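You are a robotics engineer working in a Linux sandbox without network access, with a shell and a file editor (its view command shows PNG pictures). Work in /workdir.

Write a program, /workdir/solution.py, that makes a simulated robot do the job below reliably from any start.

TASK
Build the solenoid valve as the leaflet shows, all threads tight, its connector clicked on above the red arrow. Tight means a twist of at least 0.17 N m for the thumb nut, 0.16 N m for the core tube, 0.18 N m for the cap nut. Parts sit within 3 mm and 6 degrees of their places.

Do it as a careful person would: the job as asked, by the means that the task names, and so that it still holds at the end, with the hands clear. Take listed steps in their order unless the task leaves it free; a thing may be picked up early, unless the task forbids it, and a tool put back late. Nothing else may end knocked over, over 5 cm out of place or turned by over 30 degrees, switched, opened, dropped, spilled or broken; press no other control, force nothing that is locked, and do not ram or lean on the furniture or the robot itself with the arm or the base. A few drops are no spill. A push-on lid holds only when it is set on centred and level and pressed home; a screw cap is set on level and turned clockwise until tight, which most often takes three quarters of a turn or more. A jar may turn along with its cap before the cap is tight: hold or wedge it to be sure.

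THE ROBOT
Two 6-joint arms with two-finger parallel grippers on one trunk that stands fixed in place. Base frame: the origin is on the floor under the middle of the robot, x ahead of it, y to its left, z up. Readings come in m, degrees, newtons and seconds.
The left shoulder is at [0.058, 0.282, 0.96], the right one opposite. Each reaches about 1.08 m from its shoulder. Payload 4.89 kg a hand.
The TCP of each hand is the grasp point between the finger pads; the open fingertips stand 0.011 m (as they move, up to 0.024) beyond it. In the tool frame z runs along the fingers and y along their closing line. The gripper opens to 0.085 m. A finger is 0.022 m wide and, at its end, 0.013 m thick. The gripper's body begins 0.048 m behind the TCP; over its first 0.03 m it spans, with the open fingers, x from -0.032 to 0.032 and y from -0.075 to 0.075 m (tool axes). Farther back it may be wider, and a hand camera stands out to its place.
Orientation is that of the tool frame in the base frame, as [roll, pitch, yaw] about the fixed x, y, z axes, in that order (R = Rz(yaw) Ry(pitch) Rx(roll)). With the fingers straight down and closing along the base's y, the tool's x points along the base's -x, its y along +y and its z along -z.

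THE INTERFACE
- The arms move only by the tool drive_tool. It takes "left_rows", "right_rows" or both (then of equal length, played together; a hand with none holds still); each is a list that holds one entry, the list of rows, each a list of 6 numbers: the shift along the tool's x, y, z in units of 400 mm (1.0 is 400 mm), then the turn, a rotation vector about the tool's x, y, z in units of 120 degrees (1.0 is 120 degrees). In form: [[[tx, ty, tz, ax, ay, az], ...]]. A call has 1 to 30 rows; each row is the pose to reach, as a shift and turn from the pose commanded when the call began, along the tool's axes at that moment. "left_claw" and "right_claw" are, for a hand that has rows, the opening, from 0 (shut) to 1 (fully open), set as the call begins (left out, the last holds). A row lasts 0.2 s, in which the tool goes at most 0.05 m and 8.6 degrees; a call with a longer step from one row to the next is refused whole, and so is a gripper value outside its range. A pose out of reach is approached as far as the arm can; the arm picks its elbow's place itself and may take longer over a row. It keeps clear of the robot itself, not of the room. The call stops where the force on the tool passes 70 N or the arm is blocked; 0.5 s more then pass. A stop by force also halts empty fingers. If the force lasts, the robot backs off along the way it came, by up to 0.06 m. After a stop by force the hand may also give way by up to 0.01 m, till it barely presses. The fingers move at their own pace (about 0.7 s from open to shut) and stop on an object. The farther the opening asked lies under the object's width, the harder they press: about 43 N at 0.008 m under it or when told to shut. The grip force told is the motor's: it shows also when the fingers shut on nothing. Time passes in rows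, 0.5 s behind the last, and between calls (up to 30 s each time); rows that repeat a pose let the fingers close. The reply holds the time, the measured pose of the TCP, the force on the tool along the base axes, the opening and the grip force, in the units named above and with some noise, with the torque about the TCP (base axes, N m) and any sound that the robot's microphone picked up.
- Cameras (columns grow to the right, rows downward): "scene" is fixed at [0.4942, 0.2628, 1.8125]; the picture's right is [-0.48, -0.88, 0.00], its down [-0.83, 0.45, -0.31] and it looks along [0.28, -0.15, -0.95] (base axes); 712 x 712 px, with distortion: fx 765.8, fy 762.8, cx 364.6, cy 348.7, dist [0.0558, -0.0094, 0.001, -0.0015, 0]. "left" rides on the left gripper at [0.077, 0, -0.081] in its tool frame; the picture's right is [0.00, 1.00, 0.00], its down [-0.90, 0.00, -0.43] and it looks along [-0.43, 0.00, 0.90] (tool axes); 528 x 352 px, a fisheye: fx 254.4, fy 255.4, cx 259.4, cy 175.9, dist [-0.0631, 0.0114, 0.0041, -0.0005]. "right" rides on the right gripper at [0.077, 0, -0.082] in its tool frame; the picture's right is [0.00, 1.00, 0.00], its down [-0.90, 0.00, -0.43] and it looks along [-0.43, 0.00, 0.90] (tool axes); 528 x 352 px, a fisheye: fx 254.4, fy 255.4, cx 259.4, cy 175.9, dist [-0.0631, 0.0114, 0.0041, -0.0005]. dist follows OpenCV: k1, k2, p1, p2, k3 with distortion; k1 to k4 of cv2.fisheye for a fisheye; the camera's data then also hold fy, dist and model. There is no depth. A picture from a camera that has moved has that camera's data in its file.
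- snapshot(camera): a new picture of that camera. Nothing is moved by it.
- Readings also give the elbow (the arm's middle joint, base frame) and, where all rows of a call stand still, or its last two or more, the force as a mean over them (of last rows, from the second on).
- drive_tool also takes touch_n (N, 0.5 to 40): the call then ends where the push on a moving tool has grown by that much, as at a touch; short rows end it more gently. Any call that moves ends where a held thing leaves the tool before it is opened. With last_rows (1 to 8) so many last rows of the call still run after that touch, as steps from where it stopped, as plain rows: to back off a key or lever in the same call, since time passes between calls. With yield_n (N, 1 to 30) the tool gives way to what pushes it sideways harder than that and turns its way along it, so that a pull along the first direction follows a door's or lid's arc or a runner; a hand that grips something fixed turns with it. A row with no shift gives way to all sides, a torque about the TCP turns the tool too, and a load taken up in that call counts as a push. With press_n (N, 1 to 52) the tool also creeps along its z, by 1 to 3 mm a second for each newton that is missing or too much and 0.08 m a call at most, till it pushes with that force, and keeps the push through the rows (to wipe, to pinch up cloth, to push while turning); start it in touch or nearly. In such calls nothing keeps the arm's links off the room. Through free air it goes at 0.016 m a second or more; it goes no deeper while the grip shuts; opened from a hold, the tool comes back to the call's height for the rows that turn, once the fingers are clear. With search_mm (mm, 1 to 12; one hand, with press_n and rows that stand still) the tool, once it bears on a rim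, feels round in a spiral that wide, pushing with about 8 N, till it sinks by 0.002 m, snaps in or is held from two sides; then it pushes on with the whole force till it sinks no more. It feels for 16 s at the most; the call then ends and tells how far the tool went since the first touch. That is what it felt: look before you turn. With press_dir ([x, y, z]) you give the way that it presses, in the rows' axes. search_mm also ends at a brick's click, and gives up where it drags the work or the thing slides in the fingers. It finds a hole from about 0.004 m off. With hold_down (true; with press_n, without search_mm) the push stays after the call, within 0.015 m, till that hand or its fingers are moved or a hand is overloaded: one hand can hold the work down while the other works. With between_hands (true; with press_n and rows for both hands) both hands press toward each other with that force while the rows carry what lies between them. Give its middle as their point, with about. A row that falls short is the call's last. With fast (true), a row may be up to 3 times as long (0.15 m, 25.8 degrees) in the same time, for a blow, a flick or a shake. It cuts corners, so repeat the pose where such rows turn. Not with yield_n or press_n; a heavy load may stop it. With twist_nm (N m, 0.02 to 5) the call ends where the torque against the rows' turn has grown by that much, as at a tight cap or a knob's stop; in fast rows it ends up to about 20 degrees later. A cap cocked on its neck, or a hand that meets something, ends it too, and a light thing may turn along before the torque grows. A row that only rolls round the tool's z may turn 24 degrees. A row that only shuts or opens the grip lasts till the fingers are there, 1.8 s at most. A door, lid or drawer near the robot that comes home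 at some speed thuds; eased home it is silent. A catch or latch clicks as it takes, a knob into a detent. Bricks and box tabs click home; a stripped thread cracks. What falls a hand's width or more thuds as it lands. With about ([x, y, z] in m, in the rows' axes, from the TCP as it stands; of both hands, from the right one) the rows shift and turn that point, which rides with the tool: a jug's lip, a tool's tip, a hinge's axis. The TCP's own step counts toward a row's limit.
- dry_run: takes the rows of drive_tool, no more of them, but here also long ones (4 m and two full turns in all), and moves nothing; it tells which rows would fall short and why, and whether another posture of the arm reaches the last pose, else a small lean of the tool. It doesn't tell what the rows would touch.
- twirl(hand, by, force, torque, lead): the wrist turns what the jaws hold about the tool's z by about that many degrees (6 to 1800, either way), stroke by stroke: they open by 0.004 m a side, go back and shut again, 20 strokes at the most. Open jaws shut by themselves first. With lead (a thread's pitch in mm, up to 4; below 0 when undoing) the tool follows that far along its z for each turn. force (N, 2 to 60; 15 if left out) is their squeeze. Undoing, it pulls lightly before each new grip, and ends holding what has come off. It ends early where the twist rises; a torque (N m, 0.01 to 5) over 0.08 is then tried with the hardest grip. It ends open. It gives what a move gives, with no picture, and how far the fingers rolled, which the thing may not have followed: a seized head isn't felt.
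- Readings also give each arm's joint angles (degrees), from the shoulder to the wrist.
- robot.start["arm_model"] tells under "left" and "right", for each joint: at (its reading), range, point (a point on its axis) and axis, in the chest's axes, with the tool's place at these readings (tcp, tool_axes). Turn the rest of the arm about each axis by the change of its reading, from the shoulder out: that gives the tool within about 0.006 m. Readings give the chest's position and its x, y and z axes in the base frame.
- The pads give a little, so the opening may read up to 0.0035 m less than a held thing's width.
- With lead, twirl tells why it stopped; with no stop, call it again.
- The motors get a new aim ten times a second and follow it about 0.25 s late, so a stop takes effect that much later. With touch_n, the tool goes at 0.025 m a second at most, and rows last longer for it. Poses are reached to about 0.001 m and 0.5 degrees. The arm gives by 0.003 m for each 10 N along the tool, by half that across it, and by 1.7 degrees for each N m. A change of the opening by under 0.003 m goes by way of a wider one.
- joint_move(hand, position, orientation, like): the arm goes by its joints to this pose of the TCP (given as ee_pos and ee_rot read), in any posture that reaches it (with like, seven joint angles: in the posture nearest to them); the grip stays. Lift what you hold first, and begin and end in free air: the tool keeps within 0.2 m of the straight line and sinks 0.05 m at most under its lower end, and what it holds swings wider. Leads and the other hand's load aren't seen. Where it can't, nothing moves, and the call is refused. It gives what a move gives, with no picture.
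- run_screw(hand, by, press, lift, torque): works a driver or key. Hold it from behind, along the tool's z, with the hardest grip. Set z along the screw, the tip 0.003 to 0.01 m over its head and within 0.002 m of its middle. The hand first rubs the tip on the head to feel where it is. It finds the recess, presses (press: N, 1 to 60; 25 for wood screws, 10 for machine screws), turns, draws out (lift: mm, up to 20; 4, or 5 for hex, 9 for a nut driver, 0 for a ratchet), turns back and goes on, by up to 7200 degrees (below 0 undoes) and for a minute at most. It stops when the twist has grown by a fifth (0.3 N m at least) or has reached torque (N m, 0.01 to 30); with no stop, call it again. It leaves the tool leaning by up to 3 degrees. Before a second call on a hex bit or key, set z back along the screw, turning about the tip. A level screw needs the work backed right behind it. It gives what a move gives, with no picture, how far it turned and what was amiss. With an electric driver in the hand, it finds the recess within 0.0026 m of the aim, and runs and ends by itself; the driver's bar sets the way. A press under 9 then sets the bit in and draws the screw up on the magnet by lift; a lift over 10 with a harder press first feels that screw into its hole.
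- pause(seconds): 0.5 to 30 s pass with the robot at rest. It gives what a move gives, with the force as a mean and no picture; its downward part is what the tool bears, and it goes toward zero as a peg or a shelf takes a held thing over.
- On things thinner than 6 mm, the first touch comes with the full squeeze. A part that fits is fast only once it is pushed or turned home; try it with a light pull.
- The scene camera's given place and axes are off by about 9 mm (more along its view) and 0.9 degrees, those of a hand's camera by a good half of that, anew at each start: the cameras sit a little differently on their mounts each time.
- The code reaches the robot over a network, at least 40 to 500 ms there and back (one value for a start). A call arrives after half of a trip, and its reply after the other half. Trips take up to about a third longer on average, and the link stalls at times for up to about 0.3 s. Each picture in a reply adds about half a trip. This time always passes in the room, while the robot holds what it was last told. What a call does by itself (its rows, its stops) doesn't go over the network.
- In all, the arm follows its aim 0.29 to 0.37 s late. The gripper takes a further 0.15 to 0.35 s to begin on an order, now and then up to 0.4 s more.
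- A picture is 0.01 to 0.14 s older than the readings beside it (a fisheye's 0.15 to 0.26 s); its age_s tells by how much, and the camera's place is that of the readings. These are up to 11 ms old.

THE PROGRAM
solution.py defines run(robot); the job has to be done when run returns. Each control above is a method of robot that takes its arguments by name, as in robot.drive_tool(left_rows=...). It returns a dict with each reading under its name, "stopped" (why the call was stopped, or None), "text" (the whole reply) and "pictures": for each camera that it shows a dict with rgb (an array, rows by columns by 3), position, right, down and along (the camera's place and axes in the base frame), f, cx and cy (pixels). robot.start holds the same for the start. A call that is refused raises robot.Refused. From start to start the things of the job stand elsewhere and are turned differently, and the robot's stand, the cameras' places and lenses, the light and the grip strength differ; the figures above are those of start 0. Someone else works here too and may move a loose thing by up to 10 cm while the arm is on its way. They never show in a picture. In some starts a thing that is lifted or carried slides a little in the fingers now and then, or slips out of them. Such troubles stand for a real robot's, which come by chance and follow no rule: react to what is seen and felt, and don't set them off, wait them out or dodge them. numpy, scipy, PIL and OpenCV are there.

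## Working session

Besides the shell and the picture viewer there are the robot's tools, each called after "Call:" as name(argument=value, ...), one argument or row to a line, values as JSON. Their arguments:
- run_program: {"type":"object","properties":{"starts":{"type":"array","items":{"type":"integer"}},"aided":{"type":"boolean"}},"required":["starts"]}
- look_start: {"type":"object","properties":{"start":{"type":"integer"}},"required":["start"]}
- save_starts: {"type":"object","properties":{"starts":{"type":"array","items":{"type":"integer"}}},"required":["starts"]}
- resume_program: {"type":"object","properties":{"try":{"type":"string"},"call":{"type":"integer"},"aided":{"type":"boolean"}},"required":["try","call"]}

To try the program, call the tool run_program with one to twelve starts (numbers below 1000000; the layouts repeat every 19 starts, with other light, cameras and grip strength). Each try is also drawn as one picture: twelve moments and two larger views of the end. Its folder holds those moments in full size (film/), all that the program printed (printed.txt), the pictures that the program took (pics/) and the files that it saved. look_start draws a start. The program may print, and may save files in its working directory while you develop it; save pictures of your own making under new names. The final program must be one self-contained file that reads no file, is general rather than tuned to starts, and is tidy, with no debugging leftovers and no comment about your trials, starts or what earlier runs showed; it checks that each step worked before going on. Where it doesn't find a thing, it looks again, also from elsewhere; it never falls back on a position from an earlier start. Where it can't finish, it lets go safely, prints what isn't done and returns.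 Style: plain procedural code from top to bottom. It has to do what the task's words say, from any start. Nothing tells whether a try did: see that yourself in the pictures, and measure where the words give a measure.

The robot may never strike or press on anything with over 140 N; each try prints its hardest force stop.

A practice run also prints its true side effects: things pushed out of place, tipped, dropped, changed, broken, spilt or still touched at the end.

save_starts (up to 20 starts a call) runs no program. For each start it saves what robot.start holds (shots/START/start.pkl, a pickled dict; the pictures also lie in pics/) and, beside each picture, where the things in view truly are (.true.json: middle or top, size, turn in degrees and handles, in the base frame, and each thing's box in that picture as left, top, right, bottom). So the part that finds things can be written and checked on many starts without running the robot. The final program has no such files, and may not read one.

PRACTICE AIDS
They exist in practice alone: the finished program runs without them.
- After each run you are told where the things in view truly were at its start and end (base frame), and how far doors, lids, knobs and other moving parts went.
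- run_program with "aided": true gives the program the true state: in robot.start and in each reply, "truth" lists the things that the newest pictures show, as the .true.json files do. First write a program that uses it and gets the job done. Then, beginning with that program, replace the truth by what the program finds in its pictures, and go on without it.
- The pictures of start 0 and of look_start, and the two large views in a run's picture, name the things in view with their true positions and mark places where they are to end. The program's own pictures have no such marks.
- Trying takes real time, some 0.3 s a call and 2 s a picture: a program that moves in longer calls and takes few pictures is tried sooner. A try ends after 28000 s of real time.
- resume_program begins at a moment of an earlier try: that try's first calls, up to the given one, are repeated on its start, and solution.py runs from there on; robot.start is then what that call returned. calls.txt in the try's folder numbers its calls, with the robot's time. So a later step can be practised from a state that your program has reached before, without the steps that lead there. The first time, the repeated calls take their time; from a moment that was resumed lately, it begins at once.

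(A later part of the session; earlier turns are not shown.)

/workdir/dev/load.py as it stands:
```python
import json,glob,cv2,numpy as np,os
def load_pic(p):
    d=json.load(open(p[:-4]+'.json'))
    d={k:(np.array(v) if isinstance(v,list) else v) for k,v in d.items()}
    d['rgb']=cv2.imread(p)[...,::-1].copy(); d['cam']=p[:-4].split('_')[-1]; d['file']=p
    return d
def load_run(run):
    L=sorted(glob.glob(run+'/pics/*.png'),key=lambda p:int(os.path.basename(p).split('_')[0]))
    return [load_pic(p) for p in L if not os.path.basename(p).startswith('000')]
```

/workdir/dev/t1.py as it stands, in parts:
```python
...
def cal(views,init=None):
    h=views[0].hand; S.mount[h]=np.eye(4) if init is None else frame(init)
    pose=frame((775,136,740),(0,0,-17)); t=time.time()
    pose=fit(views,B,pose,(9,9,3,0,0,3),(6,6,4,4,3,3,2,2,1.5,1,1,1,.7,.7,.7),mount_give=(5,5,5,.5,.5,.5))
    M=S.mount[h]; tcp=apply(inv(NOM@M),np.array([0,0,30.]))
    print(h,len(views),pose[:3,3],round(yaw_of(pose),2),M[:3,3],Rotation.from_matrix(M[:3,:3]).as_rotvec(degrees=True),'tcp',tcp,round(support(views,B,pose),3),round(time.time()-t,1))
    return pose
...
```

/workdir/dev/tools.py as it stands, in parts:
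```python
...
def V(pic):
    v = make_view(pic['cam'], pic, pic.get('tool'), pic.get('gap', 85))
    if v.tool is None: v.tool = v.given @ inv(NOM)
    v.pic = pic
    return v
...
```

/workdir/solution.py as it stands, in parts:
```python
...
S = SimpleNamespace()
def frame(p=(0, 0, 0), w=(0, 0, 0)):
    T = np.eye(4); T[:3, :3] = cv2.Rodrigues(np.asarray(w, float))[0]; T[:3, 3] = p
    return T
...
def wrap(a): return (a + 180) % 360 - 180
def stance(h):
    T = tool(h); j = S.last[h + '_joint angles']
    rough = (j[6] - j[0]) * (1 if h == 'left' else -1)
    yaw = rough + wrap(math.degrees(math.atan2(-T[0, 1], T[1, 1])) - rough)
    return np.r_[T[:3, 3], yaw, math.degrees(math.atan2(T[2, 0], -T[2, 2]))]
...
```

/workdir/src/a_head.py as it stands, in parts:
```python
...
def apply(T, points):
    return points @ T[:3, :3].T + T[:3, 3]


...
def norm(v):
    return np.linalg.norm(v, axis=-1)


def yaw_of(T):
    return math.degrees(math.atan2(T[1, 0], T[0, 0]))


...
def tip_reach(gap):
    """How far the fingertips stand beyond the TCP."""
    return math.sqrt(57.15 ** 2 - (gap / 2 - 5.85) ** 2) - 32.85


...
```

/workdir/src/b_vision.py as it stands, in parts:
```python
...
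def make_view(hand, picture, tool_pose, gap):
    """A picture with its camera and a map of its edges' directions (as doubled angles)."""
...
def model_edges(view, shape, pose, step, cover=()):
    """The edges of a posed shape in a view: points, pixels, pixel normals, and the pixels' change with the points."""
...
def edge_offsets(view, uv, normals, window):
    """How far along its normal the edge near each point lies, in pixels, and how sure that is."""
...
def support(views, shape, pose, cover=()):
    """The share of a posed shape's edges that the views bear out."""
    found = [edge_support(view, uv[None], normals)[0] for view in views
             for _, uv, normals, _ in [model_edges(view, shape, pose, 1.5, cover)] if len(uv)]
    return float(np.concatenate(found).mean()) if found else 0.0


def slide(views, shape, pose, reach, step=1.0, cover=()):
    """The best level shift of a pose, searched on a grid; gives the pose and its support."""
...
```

```bash
cd /workdir; cat > dev/t2.py <<'EOF'
exec(open('t1.py').read().split("cal(A);")[0])
for k in (0.99,0.995,1,1.005,1.01):
    W=[V(v.pic) for v in A+L]
    for v in W: v.focal=v.focal*k
    pose=cal(W,(0.6,-2.6,.8)); r=[]
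    for v in W:
        _,uv,n,_=model_edges(v,B,pose,2); off,w=edge_offsets(v,uv,n,1.0); r.append(np.sum(w*np.minimum(off**2,1))/w.sum())
    print(k,np.sqrt(np.mean(r)).round(4))
EOF
cd dev; python3 t2.py
cat > ../src/c_motion.py <<'EOF'


# ---------------------------------------------------------------- moving a hand

class Trouble(Exception):
    """A step did not go as meant."""


def tool(hand):
    pose = frame(np.array(S.last[hand + '_ee_pos']) * 1000)
    pose[:3, :3] = Rotation.from_euler('xyz', S.last[hand + '_ee_rot'], degrees=True).as_matrix()
    return pose


def gap(hand):
    return S.last[hand + '_finger_gap'] * 1000


def force(hand):
    return np.array(S.last.get(hand + '_mean force') or S.last[hand + '_contact_force'])


def tool_at(stance):
    """A stance is x, y, z, yaw and lean. With yaw 0 the camera is on the robot's side and lean tips the fingers ahead."""
    return frame(stance[:3], (0, 0, stance[3])) @ frame(turn=(0, 180 - stance[4], 0))


def stance_of(hand):
    pose, joints = tool(hand), S.last[hand + '_joint angles']
    wound = (joints[6] - joints[0]) * (1 if hand == 'left' else -1)
    yaw = wound + wrap(math.degrees(math.atan2(-pose[0, 1], pose[1, 1])) - wound)
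    return np.r_[pose[:3, 3], yaw, math.degrees(math.atan2(-pose[2, 0], -pose[2, 2]))]


def drive(hand, steps, opening=None, **stops):
    """Plays poses given relative to the tool; tells why the call stopped early, if it did."""
    rows = [[*(T[:3, 3] / 400), *(Rotation.from_matrix(T[:3, :3]).as_rotvec(degrees=True) / 120)] for T in steps]
    order = {hand + '_rows': [np.round(rows, 7).tolist()]}
    if opening is not None:
        order[hand + '_claw'] = float(np.clip(opening / 85, 0, 1))
    S.last = S.robot.drive_tool(**order, **stops)
    return S.last['stopped']


def move(hand, goal, pace=45, rest=0, opening=None, **stops):
    """Goes straight to a stance, at pace mm a row."""
    while True:
        start, back = stance_of(hand), inv(tool(hand))
        way = np.asarray(goal, float) - start
        count = max(1, math.ceil(norm(way[:3]) / pace), math.ceil(norm(way[3:]) / 7.8))
        steps = [back @ tool_at(start + way * k / count) for k in range(1, min(count, 22) + 1)]
        stopped = drive(hand, steps + steps[-1:] * rest, opening, **stops)
        if stopped or count <= 22:
            return stopped


def shift(hand, way, pace=45, rest=0, opening=None, **stops):
    """Shifts the tool along the base axes without turning it."""
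    way = tool(hand)[:3, :3].T @ way
    count = int(np.clip(math.ceil(norm(way) / pace), 1, 30 - rest))
    steps = [frame(way * k / count) for k in range(1, count + 1)]
    return drive(hand, steps + steps[-1:] * rest, opening, **stops)


def set_fingers(hand, opening):
    return drive(hand, [np.eye(4)] * 3, opening)


def centre(hand, point, goal, within):
    """Nudges the tool till its point stands over the goal. Single moves scatter, so the readings decide."""
    for attempt in range(25):
        miss = goal - apply(tool(hand), point)
        if norm(miss[:2]) < within * (1 + attempt / 25) and abs(miss[2]) < 1:
            return
        shift(hand, miss * (0.8, 0.8, abs(miss[2]) > 0.7), rest=1)


def look(hand):
    picture = S.robot.snapshot(camera=hand)['pictures'][hand]
    return make_view(hand, picture, tool(hand), gap(hand))
EOF
cat > rec.py <<'EOF'


# ---- development recorder
import pickle as _pickle, time as _time
np.set_printoptions(precision=2, suppress=True, linewidth=200)
REC = []
class Spy:
    def __init__(self, robot):
        self.r = robot; self.start = robot.start; self.Refused = robot.Refused; self.n = 0; self.truth = robot.start.get('truth'); self.tag = ''
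    def __getattr__(self, name):
        def call(**kw):
            self.n += 1
            r = getattr(self.r, name)(**kw)
            if name == 'snapshot':
                h = kw['camera']; p = dict(r['pictures'][h]); self.truth = r.get('truth')
                p.update(cam=h, n=self.n, truth=r.get('truth'), tag=self.tag)
                if h != 'scene': p.update(tool=tool(h), gap=gap(h), mount=S.mount[h].copy())
                p['rgb'] = cv2.imencode('.png', p['rgb'])[1]
                with open('views.pkl', 'ab') as f: _pickle.dump(p, f)
            else:
                hs = [h for h in HANDS if h + '_rows' in kw or kw.get('hand') == h] or HANDS
                with open('log.txt', 'a') as f:
                    for h in hs:
                        extra = [l for l in r['text'].split('\n') if not l.startswith(('t:', 'left_', 'right_', 'chest', 'left joints', 'right joints'))]
                        rows = kw.get(h + '_rows')
                        print(self.n, r['t'], name[:5], h[0], {k: (round(v, 3) if isinstance(v, float) else v) for k, v in kw.items() if 'rows' not in k and k != 'hand'} or '', '' if rows is None else '%d %s' % (len(rows[0]), np.round(np.array(rows[0][-1]) * ([400] * 3 + [120] * 3), 1)),
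                              '->', np.round(np.array(r[h + '_ee_pos']) * 1000, 1), r[h + '_ee_rot'], 'F', r.get(h + '_mean force') or r[h + '_contact_force'], 'T', r[h + '_wrist_torque'], 'g', round(r[h + '_finger_gap'] * 1000, 1), r[h + '_finger_force'], ' | '.join(extra), file=f)
            return r
        return call
def say(*a):
    S.robot.tag = ' '.join(str(x) for x in a)
    print('[%d %.0fs]' % (S.robot.n, S.last['t']), *a, flush=True)
    with open('log.txt', 'a') as f: print('#', *a, file=f)
EOF
cat >> tools.py <<'EOF'
def views_of(run):
    out = []
    with open(glob.glob('/workdir/runs/%s*/views.pkl' % run)[0], 'rb') as f:
        while True:
            try: p = pickle.load(f)
            except EOFError: return out
            p['rgb'] = cv2.imdecode(p['rgb'], 1); out.append(p)
EOF
cat > proto.py <<'EOF'

# name: width, fingertips' height on the part, mouth height, seat height, squeeze
GRIP = {
    'strainer': (18.2, 11, 34.2, 17),
    'diaphragm': (11.6, 8.5, 39.8, 34.2),
    'large spring': (16.8, 6, 50.8, 39.2),
    'valve bonnet': (35.2, 10, 60, 39.8),
    'thumb nut': (24.2, 15, 60, 47.3),
    'plunger': (13.6, 18, 69.5, 61),
    'small spring': (11.8, 4, 99.5, 93),
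    'core tube': (18.8, 40, 108, 61),
    'valve coil': (44, 22, 135, 73),
    'coil ring': (32, 2, 122, 115),
    'cap nut': (27.2, 3, 135, 123.4),
    'connector': (25.4, 15, 92, 84.5),
}
def truth_pose(t):
    a = t['yaw']; off = {'connector': 5.5, 'valve coil': 13.5}.get(t['name'], 0)
    return frame(np.r_[np.array(t['centre'][:2]) * 1000, 740], (0, 0, a)) @ frame((0, off, 0))
def true_now(name):
    S.robot.snapshot(camera='scene')
    return [t for t in S.robot.truth if t['name'] == name]
def rise(h, z):
    s = stance_of(h)
    if s[2] < z - 1: shift(h, [0, 0, z - s[2]])
def calibrate(h, pose):
    views = []; c = pose[:3, 3]
    for dx, dy, z, yaw, lean in ((0, 0, 90, -100, 0), (0, 0, 90, -20, 0), (0, -60, 110, -20, 0), (-30, 0, 100, 0, 35), (0, 60, 110, 20, 0), (0, 0, 90, 70, 0), (0, 0, 90, 160, 0), (-60, 0, 150, 160, 0)):
        move(h, [c[0] + dx, c[1] + dy, c[2] + z, yaw, lean], rest=2); views.append(look(h))
    B = SHAPES['valve body']
    best = []
    for dx in (-8, 0, 8):
        for dy in (-8, 0, 8):
            S.mount[h] = frame((dx, dy, 0))
            p = fit(views[::2], B, pose, (9, 9, 3, 0, 0, 3), (6, 4, 3, 2), mount_give=(5, 5, 5, .5, .5, .5))
            best.append((support(views[::2], B, p), S.mount[h], p))
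    _, S.mount[h], pose = max(best, key=lambda b: b[0])
    pose = fit(views, B, pose, (9, 9, 3, 0, 0, 3), (3, 2, 2, 1.5, 1, 1, 1, .7, .7, .7), mount_give=(5, 5, 5, .5, .5, .5))
    say('calibrated', h, pose[:3, 3], yaw_of(pose), S.mount[h][:3, 3], support(views, B, pose))
    return pose

def build(name, t, stud=0):
    pose = truth_pose(t); shape = SHAPES[name]; width, tips, mouth, seat = GRIP[name]
    h = 'left' if pose[1, 3] > 60 else 'right'; other = HANDS[h == 'left']
    if abs(stance_of(other)[1]) < 350:
        rise(other, 960); move(other, [500, 420 if other == 'left' else -420, 1000, 0, 0])
    body = S.body[h]; z0 = body[2, 3]; pose[2, 3] = z0
    square = name in ('valve coil', 'connector')
    yaw = wrap(yaw_of(pose) + 90, 180) if square else 0
    top = max(p[6] for p in shape); c = pose[:3, 3]
    say('pick', name, h)
    rise(h, 930); move(h, [c[0], c[1], 930, yaw + 90, 0], opening=85)
    views = []
    for y in (yaw + 90, yaw):
        move(h, [c[0], c[1], z0 + max(top + 22, 45), y, 0], rest=2); views.append(look(h))
    give = (5, 5, 0, 0, 0, 3 if square or 'bonnet' in name else 0)
    pose, sc = slide(views, shape, pose, 5)
    if sc < 0.25:
        t = true_now(name)[0]; say('moved', t)
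        return build(name, t, stud)
    pose = fit(views, shape, pose, give); c = pose[:3, 3]
    say('found', c, yaw_of(pose), support(views, shape, pose))
    if square: yaw = wrap(yaw_of(pose) + 90, 180)
    z = z0 + tips + tip_reach(width)
    move(h, [c[0], c[1], z0 + top + 30, yaw, 0], opening=width + 12, rest=2)
    shift(h, np.r_[c[:2], z] - tool(h)[:3, 3], pace=5, touch_n=4)
    centre(h, np.zeros(3), np.r_[c[:2], z], 0.4)
    set_fingers(h, width - (3.5 if 'spring' in name else 8))
    held = inv(tool(h)) @ pose; held[1, 3] = 0
    say('held', held[:3, 3], gap(h)); look(h)
    shift(h, [0, 0, 20], pace=10)
    target = body @ frame((stud * STUD, -PLUG if name == 'connector' else 0, 0))
    turn = wrap(yaw_of(target) - yaw_of(pose), 360 if square else 180) if square or 'bonnet' in name else 0
    yaw = wrap(yaw + turn)
    up = z0 + max(S.top, 75) + 15 + held[2, 3]
    rise(h, up)
    move(h, [*target[:2, 3], up, yaw, 0], pace=25, rest=1)
    foot = held[:3, 3]
    move(h, [*target[:2, 3], z0 + mouth + 12 + held[2, 3], yaw, 0], pace=15, rest=2)
    say('hover'); look(h)
    centre(h, foot, np.r_[target[:2, 3], z0 + mouth + 2], 0.25)
    lowest = max(seat, 41 - tips) if name == 'strainer' else seat - 3
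    while True:
        miss = np.r_[target[:2, 3], z0 + lowest] - apply(tool(h), foot)
        if miss[2] > -0.6: break
        stop = shift(h, [0, 0, max(miss[2], -8)], pace=2, rest=1, touch_n=3)
        p = apply(tool(h), foot) - target[:3, 3]
        say('  down', p, force(h), bool(stop))
        if stop: break
        if norm(p[:2]) > 0.45: centre(h, foot, np.r_[target[:2, 3], apply(tool(h), foot)[2]], 0.3)
    look(h)
    if name in ('thumb nut', 'core tube', 'cap nut'):
        for k in range(8):
            S.last = S.robot.twirl(hand=h, by=360, lead=1.0, torque=0.25)
            say('  twirl', S.last['stopped'], apply(tool(h), foot) - target[:3, 3], [l for l in S.last['text'].split('\n') if not l.startswith(('t:', 'left', 'right', 'chest'))])
            look(h); print([t for t in S.robot.truth if t['name'] in (name, 'valve body')])
            if S.last['stopped']: break
    elif name == 'connector':
        for n in (8, 15, 25):
            drive(h, [np.eye(4)] * 8, press_n=n)
            say('  press', n, apply(tool(h), foot) - target[:3, 3], force(h), [l for l in S.last['text'].split('\n') if not l.startswith(('t:', 'left', 'right', 'chest'))])
            if 'click' in S.last['text']: break
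        shift(h, [0, 0, -force(h)[2] * -0.3])
    set_fingers(h, width + 8)
    S.top = max(S.top, seat + top)
    rise(h, z0 + S.top + 30); set_fingers(h, 85)
    say('placed', name); look(h)
    print([t for t in S.robot.truth if t['name'] in (name, 'valve body')])

def run(robot):
    S.robot = Spy(robot); S.last = robot.start; S.mount = {h: np.eye(4) for h in HANDS}; S.body = {}; S.top = 60
    tr = robot.start['truth']
    by = lambda n: [t for t in tr if t['name'] == n]
    for h in HANDS: move(h, [500, 420 if h == 'left' else -420, 1000, 0, 0])
    for h in HANDS:
        p = truth_pose(tr[0]); move(h, [p[0, 3], p[1, 3], 900, 0, 0])
        S.body[h] = calibrate(h, p)
        rise(h, 930); move(h, [500, 420 if h == 'left' else -420, 1000, 0, 0])
    for n in GRIP:
        for k, t in enumerate(by(n)):
            build(n, t, (1, -1)[k] if n == 'thumb nut' else 0)
    for h in HANDS: rise(h, 1000)
EOF
cd ..; cat src/*.py dev/rec.py dev/proto.py > solution.py; python3 -c "
import json
for i in (4,12):
  print([(t['name'],t['centre'][:2]) for t in json.load(open(f'shots/{i}/pics/000_scene.true.json'))['things']])"
```

```text
left 19 [775.14 135.42 739.91] -17.28 [ 0.75 -2.68  2.53] [-0.29 -0.13  0.22] tcp [ -0.35  23.58 131.48] 0.72 5.8
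0.99 0.4785
left 19 [775.14 135.42 739.8 ] -17.26 [ 0.68 -2.69  1.71] [-0.28 -0.11  0.2 ] tcp [ -0.34  23.61 132.3 ] 0.72 5.8
0.995 0.4759
left 19 [775.14 135.42 739.73] -17.24 [ 0.62 -2.67  0.85] [-0.26 -0.09  0.18] tcp [ -0.33  23.63 133.15] 0.72 6.2
1 0.4765
left 19 [775.14 135.42 739.64] -17.22 [ 0.58 -2.66  0.01] [-0.25 -0.08  0.16] tcp [ -0.33  23.65 133.99] 0.72 6.4
1.005 0.4796
left 19 [775.14 135.42 739.54] -17.2 [ 0.55 -2.66 -0.84] [-0.23 -0.07  0.14] tcp [ -0.33  23.68 134.83] 0.719 5.5
1.01 0.4855
[('valve body', [0.767, 0.079]), ('strainer', [0.697, 0.323]), ('diaphragm', [0.877, 0.171]), ('large spring', [0.754, 0.313]), ('valve bonnet', [0.89, 0.284]), ('plunger', [0.655, 0.113]), ('small spring', [0.732, -0.33]), ('valve coil', [0.812, -0.07]), ('coil ring', [0.788, -0.224]), ('thumb nut', [0.626, 0.041]), ('thumb nut', [0.651, 0.166]), ('core tube', [0.896, -0.334]), ('cap nut', [0.702, -0.086]), ('connector', [0.637, -0.32])]
[('valve body', [0.727, 0.005]), ('strainer', [0.744, 0.364]), ('diaphragm', [0.811, 0.226]), ('large spring', [0.678, 0.427]), ('valve bonnet', [0.871, 0.061]), ('plunger', [0.745, -0.375]), ('small spring', [0.82, -0.275]), ('valve coil', [0.92, -0.387]), ('coil ring', [0.783, -0.123]), ('thumb nut', [0.82, 0.375]), ('thumb nut', [0.879, 0.195]), ('core tube', [0.678, -0.292]), ('cap nut', [1.023, -0.2]), ('connector', [1.003, -0.282])]
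```

Call:
run_program(
  starts=[4],
  aided=true,
)

```text
start 4: the program did not end by itself; ended at 5404 s after 3381 calls; force stops 0; side effects: none; picture: runs/010_start4/film.png
truly, at the start (base frame, m): valve body middle [0.767, 0.079, 0.77], turned 85.0 degrees; strainer middle [0.697, 0.323, 0.748], turned 7.0 degrees; diaphragm middle [0.877, 0.171, 0.748], turned -161.0 degrees; large spring middle [0.754, 0.313, 0.748], turned 173.0 degrees; valve bonnet middle [0.89, 0.284, 0.755], turned 22.0 degrees; plunger middle [0.655, 0.113, 0.759], turned -97.0 degrees; small spring middle [0.732, -0.33, 0.747], turned -15.0 degrees; valve coil middle [0.812, -0.07, 0.761], turned 11.0 degrees; coil ring middle [0.788, -0.224, 0.744], turned -174.0 degrees; thumb nut middle [0.626, 0.041, 0.751], turned 29.0 degrees; thumb nut middle [0.651, 0.166, 0.751], turned 169.0 degrees; core tube middle [0.896, -0.334, 0.777], turned 173.0 degrees; cap nut middle [0.702, -0.086, 0.747], turned -82.0 degrees; connector middle [0.637, -0.32, 0.755], turned -104.0 degrees
truly, at the end (base frame, m): valve body middle [0.767, 0.079, 0.77], turned 85.0 degrees; valve bonnet middle [0.767, 0.079, 0.795], turned 85.0 degrees; plunger middle [0.631, 0.112, 0.747], turned -89.0 degrees; small spring middle [0.732, -0.33, 0.747], turned -15.0 degrees; valve coil middle [0.812, -0.07, 0.761], turned 11.0 degrees; coil ring middle [0.788, -0.224, 0.744], turned -174.0 degrees; thumb nut middle [0.771, 0.127, 0.799], turned 4.0 degrees; thumb nut middle [0.762, 0.032, 0.799], turned 84.0 degrees; core tube middle [0.896, -0.334, 0.777], turned 173.0 degrees; cap nut middle [0.702, -0.086, 0.747], turned -82.0 degrees; connector middle [0.637, -0.32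, 0.755], turned -104.0 degrees
3286 5122s] pick plunger left
[3293 5132s] moved {'name': 'plunger', 'centre': [0.631, 0.112, 0.747], 'size': [0.014, 0.014, 0.039], 'yaw': -89.0, 'tilt': 90, 'foot_top_z': [0.739, 0.755]}
[3293 5132s] pick plunger left
[3300 5142s] moved {'name': 'plunger', 'centre': [0.631, 0.112, 0.747], 'size': [0.014, 0.014, 0.039], 'yaw': -89.0, 'tilt': 90, 'foot_top_z': [0.739, 0.755]}
[3300 5142s] pick plunger left
[3307 5152s] moved {'name': 'plunger', 'centre': [0.631, 0.112, 0.747], 'size': [0.014, 0.014, 0.039], 'yaw': -89.0, 'tilt': 90, 'foot_top_z': [0.739, 0.755]}
[3307 5152s] pick plunger left
[3314 5162s] moved {'name': 'plunger', 'centre': [0.631, 0.112, 0.747], 'size': [0.014, 0.014, 0.039], 'yaw': -89.0, 'tilt': 90, 'foot_top_z': [0.739, 0.755]}
[3314 5162s] pick plunger left
[3321 5173s] moved {'name': 'plunger', 'centre': [0.631, 0.112, 0.747], 'size': [0.014, 0.014, 0.039], 'yaw': -89.0, 'tilt': 90, 'foot_top_z': [0.739, 0.755]}
[3321 5173s] pick plunger left
[3328 5183s] moved {'name': 'plunger', 'centre': [0.631, 0.112, 0.747], 'size': [0.014, 0.014, 0.039], 'yaw': -89.0, 'tilt': 90, 'foot_top_z': [0.739, 0.755]}
[3328 5183s] pick plunger left
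[3335 5193s] moved {'name': 'plunger', 'centre': [0.631, 0.112, 0.747], 'size': [0.014, 0.014, 0.039], 'yaw': -89.0, 'tilt': 90, 'foot_top_z': [0.739, 0.755]}
[3335 5193s] pick plunger left
[3342 5204s] moved {'name': 'plunger', 'centre': [0.631, 0.112, 0.747], 'size': [0.014, 0.014, 0.039], 'yaw': -89.0, 'tilt': 90, 'foot_top_z': [0.739, 0.755]}
[3342 5204s] pick plunger left
[3349 5214s] moved {'name': 'plunger', 'centre': [0.631, 0.112, 0.747], 'size': [0.014, 0.014, 0.039], 'yaw': -89.0, 'tilt': 90, 'foot_top_z': [0.739, 0.755]}
[3349 5214s] pick plunger left
[3356 5224s] moved {'name': 'plunger', 'centre': [0.631, 0.112, 0.747], 'size': [0.014, 0.014, 0.039], 'yaw': -89.0, 'tilt': 90, 'foot_top_z': [0.739, 0.755]}
[3356 5224s] pick plunger left
[3363 5234s] moved {'name': 'plunger', 'centre': [0.631, 0.112, 0.747], 'size': [0.014, 0.014, 0.039], 'yaw': -89.0, 'tilt': 90, 'foot_top_z': [0.739, 0.755]}
[3363 5234s] pick plunger left
[3370 5251s] moved {'name': 'plunger', 'centre': [0.631, 0.112, 0.747], 'size': [0.014, 0.014, 0.039], 'yaw': -89.0, 'tilt': 90, 'foot_top_z': [0.739, 0.755]}
[3370 5251s] pick plunger left
[3377 5297s] moved {'name': 'plunger', 'centre': [0.631, 0.112, 0.747], 'size': [0.014, 0.014, 0.039], 'yaw': -89.0, 'tilt': 90, 'foot_top_z': [0.739, 0.755]}
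[3377 5297s] pick plunger left
```

```bash
cd /workdir; cut -c1-330 runs/010*/printed.txt | sed "s/'size': \[[^]]*\], //g; s/{'name': 'valve body'[^}]*}, //" | head -150
```

```text
[19 29s] calibrated left [767.7   79.57 738.84] 84.45249409656249 [-1.93 -2.46  4.28] 0.7472129574694457
[38 68s] calibrated right [766.79  79.34 740.16] 84.38100145550375 [ 3.85  5.14 -9.26] 0.7256637743194929
[40 79s] pick strainer left
[45 88s] found [697.77 324.09 738.84] 6.999999999999993 0.5918633457826922
[51 96s] held [-0.04  0.   35.06] 17.9
[56 103s] hover
[72 120s]   down [ 0.35  0.71 30.6 ] [-0.6  0.  -0.8] False
[74 123s]   down [-0.25 -0.09 30.7 ] [ 0.2  0.1 -0.4] False
[75 124s]   down [-0.25 -0.09 30.4 ] [-1.   0.  -0.5] True
[79 129s] placed strainer
[{'name': 'strainer', 'centre': [0.767, 0.08, 0.764], 'yaw': 13.0, 'tilt': 0, 'foot_top_z': [0.756, 0.773]}]
[80 129s] pick diaphragm left
[86 139s] found [877.14 171.89 738.84] -160.99999999999997 0.8808631230602679
[89 144s] held [-0.39  0.   33.16] 12.0
[94 150s] hover
[99 155s]   down [-0.81 -0.77 34.  ] [ 0.   0.  -0.9] False
[101 157s]   down [ 0.03 -0.27 34.1 ] [ 0.3 -0.3  0.1] True
[105 162s] placed diaphragm
[{'name': 'diaphragm', 'centre': [0.768, 0.079, 0.782], 'yaw': -161.0, 'tilt': 0, 'foot_top_z': [0.774, 0.791]}]
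[106 162s] pick large spring left
[112 172s] found [755.11 313.04 738.84] 172.99999999999994 0.4340338205902948
[122 185s] held [-0.41  0.   29.96] 16.400000000000002
[127 192s] hover
[132 197s]   down [ 1.01  0.18 43.7 ] [ 0.3 -0.6 -1. ] False
[139 205s]   down [-1.39  0.08 39.1 ] [0.7 0.2 0.3] True
[143 210s] placed large spring
[{'name': 'large spring', 'centre': [0.765, 0.08, 0.787], 'yaw': 164.0, 'tilt': 0, 'foot_top_z': [0.779, 0.796]}]
[144 210s] pick valve bonnet left
[150 220s] found [891.26 284.31 738.84] 22.141250053884477 0.7752989561889236
[154 226s] held [-0.43  0.   32.76] 35.7
[159 233s] hover
[162 236s]   down [-0.05 -0.37 53.6 ] [ 0.3  0.2 -6. ] False
[163 238s]   down [-0.8   0.56 46.3 ] [-0.5  0.9 -4.5] False
[165 241s]   down [ 0.25 -0.27 39.9 ] [ 0.2  0.2 -4.3] True
[169 246s] placed valve bonnet
[{'name': 'valve bonnet', 'centre': [0.768, 0.079, 0.795], 'yaw': 85.0, 'tilt': 0, 'foot_top_z': [0.78, 0.81]}]
[172 251s] pick thumb nut right
[177 260s] found [625.46  40.59 740.16] 29.000000000000043 0.7414530030893228
[185 270s] held [-0.33  0.   38.44] 24.6
[190 277s] hover
[217 306s]   down [-0.13 -0.14 54.1 ] [ 0.3 -1.2  0.2] True
[219 335s]   twirl None [ 0.8  -0.27 52.9 ] ['fingers rolled: 360.0', 'strokes: 4']
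[{'name': 'thumb nut', 'centre': [0.771, 0.127, 0.804], 'yaw': 28.0, 'tilt': 0, 'foot_top_z': [0.793, 0.815]}, {'name': 'thumb nut', 'centre': [0.651, 0.166, 0.751]
[221 365s]   twirl None [ 0.5  -0.61 52.11] ['fingers rolled: 360.0', 'strokes: 4']
[{'name': 'thumb nut', 'centre': [0.771, 0.127, 0.803], 'yaw': 27.0, 'tilt': 0, 'foot_top_z': [0.792, 0.814]}, {'name': 'thumb nut', 'centre': [0.651, 0.166, 0.751]
[223 394s]   twirl None [ 0.93 -0.72 50.72] ['fingers rolled: 360.0', 'strokes: 4']
[{'name': 'thumb nut', 'centre': [0.771, 0.127, 0.802], 'yaw': 26.0, 'tilt': 0, 'foot_top_z': [0.791, 0.813]}, {'name': 'thumb nut', 'centre': [0.651, 0.166, 0.751]
[225 424s]   twirl None [ 0.97 -0.77 50.04] ['fingers rolled: 360.0', 'strokes: 4']
[{'name': 'thumb nut', 'centre': [0.771, 0.127, 0.801], 'yaw': 23.0, 'tilt': 0, 'foot_top_z': [0.79, 0.812]}, {'name': 'thumb nut', 'centre': [0.651, 0.166, 0.751],
[227 454s]   twirl None [ 1.19 -1.11 49.05] ['fingers rolled: 360.0', 'strokes: 4']
[{'name': 'thumb nut', 'centre': [0.771, 0.127, 0.8], 'yaw': 15.0, 'tilt': 0, 'foot_top_z': [0.789, 0.811]}, {'name': 'thumb nut', 'centre': [0.651, 0.166, 0.751], 
[229 484s]   twirl None [ 0.89 -1.41 47.88] ['fingers rolled: 360.0', 'strokes: 4']
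[{'name': 'thumb nut', 'centre': [0.771, 0.127, 0.799], 'yaw': 14.0, 'tilt': 0, 'foot_top_z': [0.788, 0.81]}, {'name': 'thumb nut', 'centre': [0.651, 0.166, 0.751],
[231 496s]   twirl the twist at the wrist rose to the torque asked for [ 1.06 -1.36 48.07] ['fingers rolled: 1.0', 'strokes: 2', 'stopped: the twist at the wrist rose to the torque asked for']
[{'name': 'thumb nut', 'centre': [0.771, 0.127, 0.799], 'yaw': 5.0, 'tilt': 0, 'foot_top_z': [0.788, 0.81]}, {'name': 'thumb nut', 'centre': [0.651, 0.166, 0.751], 
[235 501s] placed thumb nut
[{'name': 'thumb nut', 'centre': [0.771, 0.127, 0.799], 'yaw': 5.0, 'tilt': 0, 'foot_top_z': [0.788, 0.81]}, {'name': 'thumb nut', 'centre': [0.651, 0.166, 0.751], 
[238 507s] pick thumb nut left
[243 516s] found [651.35 166.67 738.84] 168.99999999999994 0.6778677862346985
[264 540s] held [ 0.32  0.   38.56] 24.400000000000002
[269 548s] hover
[277 556s]   down [-0.31  0.17 54.4 ] [ 1.6  0.  -3.5] True
[279 585s]   twirl None [-0.8   0.27 53.6 ] ['fingers rolled: 360.0', 'strokes: 4']
[{'name': 'thumb nut', 'centre': [0.771, 0.127, 0.799], 'yaw': 4.0, 'tilt': 0, 'foot_top_z': [0.788, 0.81]}, {'name': 'thumb nut', 'centre': [0.762, 0.032, 0.804],
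[281 614s]   twirl None [-0.87  0.04 52.4 ] ['fingers rolled: 360.0', 'strokes: 4']
[{'name': 'thumb nut', 'centre': [0.771, 0.127, 0.799], 'yaw': 4.0, 'tilt': 0, 'foot_top_z': [0.788, 0.81]}, {'name': 'thumb nut', 'centre': [0.762, 0.032, 0.803],
[283 644s]   twirl None [-0.57  0.34 51.3 ] ['fingers rolled: 360.0', 'strokes: 4']
[{'name': 'thumb nut', 'centre': [0.771, 0.127, 0.799], 'yaw': 4.0, 'tilt': 0, 'foot_top_z': [0.788, 0.81]}, {'name': 'thumb nut', 'centre': [0.762, 0.032, 0.802],
[285 674s]   twirl None [-0.73  0.01 50.1 ] ['fingers rolled: 360.0', 'strokes: 4']
[{'name': 'thumb nut', 'centre': [0.771, 0.127, 0.799], 'yaw': 4.0, 'tilt': 0, 'foot_top_z': [0.788, 0.81]}, {'name': 'thumb nut', 'centre': [0.762, 0.032, 0.801],
[287 704s]   twirl None [-0.93  0.4  49.5 ] ['fingers rolled: 360.0', 'strokes: 4']
[{'name': 'thumb nut', 'centre': [0.771, 0.127, 0.799], 'yaw': 4.0, 'tilt': 0, 'foot_top_z': [0.788, 0.81]}, {'name': 'thumb nut', 'centre': [0.762, 0.032, 0.8], '
[289 734s]   twirl None [-0.7   0.51 49.  ] ['fingers rolled: 360.0', 'strokes: 4']
[{'name': 'thumb nut', 'centre': [0.771, 0.127, 0.799], 'yaw': 4.0, 'tilt': 0, 'foot_top_z': [0.788, 0.81]}, {'name': 'thumb nut', 'centre': [0.762, 0.032, 0.799],
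[291 749s]   twirl the twist at the wrist rose to the torque asked for [-0.64  0.95 48.81] ['fingers rolled: 81.0', 'strokes: 3', 'stopped: the twist at the wrist rose to the torque asked for']
[{'name': 'thumb nut', 'centre': [0.771, 0.127, 0.799], 'yaw': 4.0, 'tilt': 0, 'foot_top_z': [0.788, 0.81]}, {'name': 'thumb nut', 'centre': [0.762, 0.032, 0.799],
[295 754s] placed thumb nut
[{'name': 'thumb nut', 'centre': [0.771, 0.127, 0.799], 'yaw': 4.0, 'tilt': 0, 'foot_top_z': [0.788, 0.81]}, {'name': 'thumb nut', 'centre': [0.762, 0.032, 0.799],
[296 754s] pick plunger left
[304 767s] moved {'name': 'plunger', 'centre': [0.631, 0.112, 0.747], 'yaw': -89.0, 'tilt': 90, 'foot_top_z': [0.739, 0.755]}
[304 767s] pick plunger left
[311 777s] moved {'name': 'plunger', 'centre': [0.631, 0.112, 0.747], 'yaw': -89.0, 'tilt': 90, 'foot_top_z': [0.739, 0.755]}
[311 777s] pick plunger left
[318 788s] moved {'name': 'plunger', 'centre': [0.631, 0.112, 0.747], 'yaw': -89.0, 'tilt': 90, 'foot_top_z': [0.739, 0.755]}
[318 788s] pick plunger left
[325 798s] moved {'name': 'plunger', 'centre': [0.631, 0.112, 0.747], 'yaw': -89.0, 'tilt': 90, 'foot_top_z': [0.739, 0.755]}
[325 798s] pick plunger left
[332 808s] moved {'name': 'plunger', 'centre': [0.631, 0.112, 0.747], 'yaw': -89.0, 'tilt': 90, 'foot_top_z': [0.739, 0.755]}
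[332 808s] pick plunger left
[339 818s] moved {'name': 'plunger', 'centre': [0.631, 0.112, 0.747], 'yaw': -89.0, 'tilt': 90, 'foot_top_z': [0.739, 0.755]}
[339 818s] pick plunger left
[346 828s] moved {'name': 'plunger', 'centre': [0.631, 0.112, 0.747], 'yaw': -89.0, 'tilt': 90, 'foot_top_z': [0.739, 0.755]}
[346 828s] pick plunger left
[353 838s] moved {'name': 'plunger', 'centre': [0.631, 0.112, 0.747], 'yaw': -89.0, 'tilt': 90, 'foot_top_z': [0.739, 0.755]}
[353 838s] pick plunger left
[360 849s] moved {'name': 'plunger', 'centre': [0.631, 0.112, 0.747], 'yaw': -89.0, 'tilt': 90, 'foot_top_z': [0.739, 0.755]}
[360 849s] pick plunger left
[367 859s] moved {'name': 'plunger', 'centre': [0.631, 0.112, 0.747], 'yaw': -89.0, 'tilt': 90, 'foot_top_z': [0.739, 0.755]}
[367 859s] pick plunger left
[374 869s] moved {'name': 'plunger', 'centre': [0.631, 0.112, 0.747], 'yaw': -89.0, 'tilt': 90, 'foot_top_z': [0.739, 0.755]}
[374 869s] pick plunger left
[381 880s] moved {'name': 'plunger', 'centre': [0.631, 0.112, 0.747], 'yaw': -89.0, 'tilt': 90, 'foot_top_z': [0.739, 0.755]}
[381 880s] pick plunger left
[388 890s] moved {'name': 'plunger', 'centre': [0.631, 0.112, 0.747], 'yaw': -89.0, 'tilt': 90, 'foot_top_z': [0.739, 0.755]}
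[388 890s] pick plunger left
[395 900s] moved {'name': 'plunger', 'centre': [0.631, 0.112, 0.747], 'yaw': -89.0, 'tilt': 90, 'foot_top_z': [0.739, 0.755]}
[395 900s] pick plunger left
[402 910s] moved {'name': 'plunger', 'centre': [0.631, 0.112, 0.747], 'yaw': -89.0, 'tilt': 90, 'foot_top_z': [0.739, 0.755]}
[402 910s] pick plunger left
[409 921s] moved {'name': 'plunger', 'centre': [0.631, 0.112, 0.747], 'yaw': -89.0, 'tilt': 90, 'foot_top_z': [0.739, 0.755]}
[409 921s] pick plunger left
[416 931s] moved {'name': 'plunger', 'centre': [0.631, 0.112, 0.747], 'yaw': -89.0, 'tilt': 90, 'foot_top_z': [0.739, 0.755]}
[416 931s] pick plunger left
[423 941s] moved {'name': 'plunger', 'centre': [0.631, 0.112, 0.747], 'yaw': -89.0, 'tilt': 90, 'foot_top_z': [0.739, 0.755]}
[423 941s] pick plunger left
[430 951s] moved {'name': 'plunger', 'centre': [0.631, 0.112, 0.747], 'yaw': -89.0, 'tilt': 90, 'foot_top_z': [0.739, 0.755]}
[430 951s] pick plunger left
[437 961s] moved {'name': 'plunger', 'centre': [0.631, 0.112, 0.747], 'yaw': -89.0, 'tilt': 90, 'foot_top_z': [0.739, 0.755]}
[437 961s] pick plunger left
[444 972s] moved {'name': 'plunger', 'centre': [0.631, 0.112, 0.747], 'yaw': -89.0, 'tilt': 90, 'foot_top_z': [0.739, 0.755]}
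[444 972s] pick plunger left
[451 982s] moved {'name': 'plunger', 'centre': [0.631, 0.112, 0.747], 'yaw': -89.0, 'tilt': 90, 'foot_top_z': [0.739, 0.755]}
[451 982s] pick plunger left
[458 992s] moved {'name': 'plunger', 'centre': [0.631, 0.112, 0.747], 'yaw': -89.0, 'tilt': 90, 'foot_top_z': [0.739, 0.755]}
[458 992s] pick plunger left
[465 1002s] moved {'name': 'plunger', 'centre': [0.631, 0.112, 0.747], 'yaw': -89.0, 'tilt': 90, 'foot_top_z': [0.739, 0.755]}
[465 1002s] pick plunger left
[472 1012s] moved {'name': 'plunger', 'centre': [0.631, 0.112, 0.747], 'yaw': -89.0, 'tilt': 90, 'foot_top_z': [0.739, 0.755]}
[472 1012s] pick plunger left
[479 1022s] moved {'name': 'plunger', 'centre': [0.631, 0.112, 0.747], 'yaw': -89.0, 'tilt': 90, 'foot_top_z': [0.739, 0.755]}
[479 1022s] pick plunger left
[486 1032s] moved {'name': 'plunger', 'centre': [0.631, 0.112, 0.747], 'yaw': -89.0, 'tilt': 90, 'foot_top_z': [0.739, 0.755]}
[486 1032s] pick plunger left
[493 1042s] moved {'name': 'plunger', 'centre': [0.631, 0.112, 0.747], 'yaw': -89.0, 'tilt': 90, 'foot_top_z': [0.739, 0.755]}
[493 1042s] pick plunger left
[500 1053s] moved {'name': 'plunger', 'centre': [0.631, 0.112, 0.747], 'yaw': -89.0, 'tilt': 90, 'foot_top_z': [0.739, 0.755]}
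[500 1053s] pick plunger left
[507 1063s] moved {'name': 'plunger', 'centre': [0.631, 0.112, 0.747], 'yaw': -89.0, 'tilt': 90, 'foot_top_z': [0.739, 0.755]}
[507 1063s] pick plunger left
[514 1073s] moved {'name': 'plunger', 'centre': [0.631, 0.112, 0.747], 'yaw': -89.0, 'tilt': 90, 'foot_top_z': [0.739, 0.755]}
[514 1073s] pick plunger left
[521 1083s] moved {'name': 'plunger', 'centre': [0.631, 0.112, 0.747], 'yaw': -89.0, 'tilt': 90, 'foot_top_z': [0.739, 0.755]}
[521 1083s] pick plunger left
[528 1094s] moved {'name': 'plunger', 'centre': [0.631, 0.112, 0.747], 'yaw': -89.0, 'tilt': 90, 'foot_top_z': [0.739, 0.755]}
[528 1094s] pick plunger left
[535 1104s] moved {'name': 'plunger', 'centre': [0.631, 0.112, 0.747], 'yaw': -89.0, 'tilt': 90, 'foot_top_z': [0.739, 0.755]}
[535 1104s] pick plunger left
[542 1114s] moved {'name': 'plunger', 'centre': [0.631, 0.112, 0.747], 'yaw': -89.0, 'tilt': 90, 'foot_top_z': [0.739, 0.755]}
[542 1114s] pick plunger left
[549 1124s] moved {'name': 'plunger', 'centre': [0.631, 0.112, 0.747], 'yaw': -89.0, 'tilt': 90, 'foot_top_z': [0.739, 0.755]}
```

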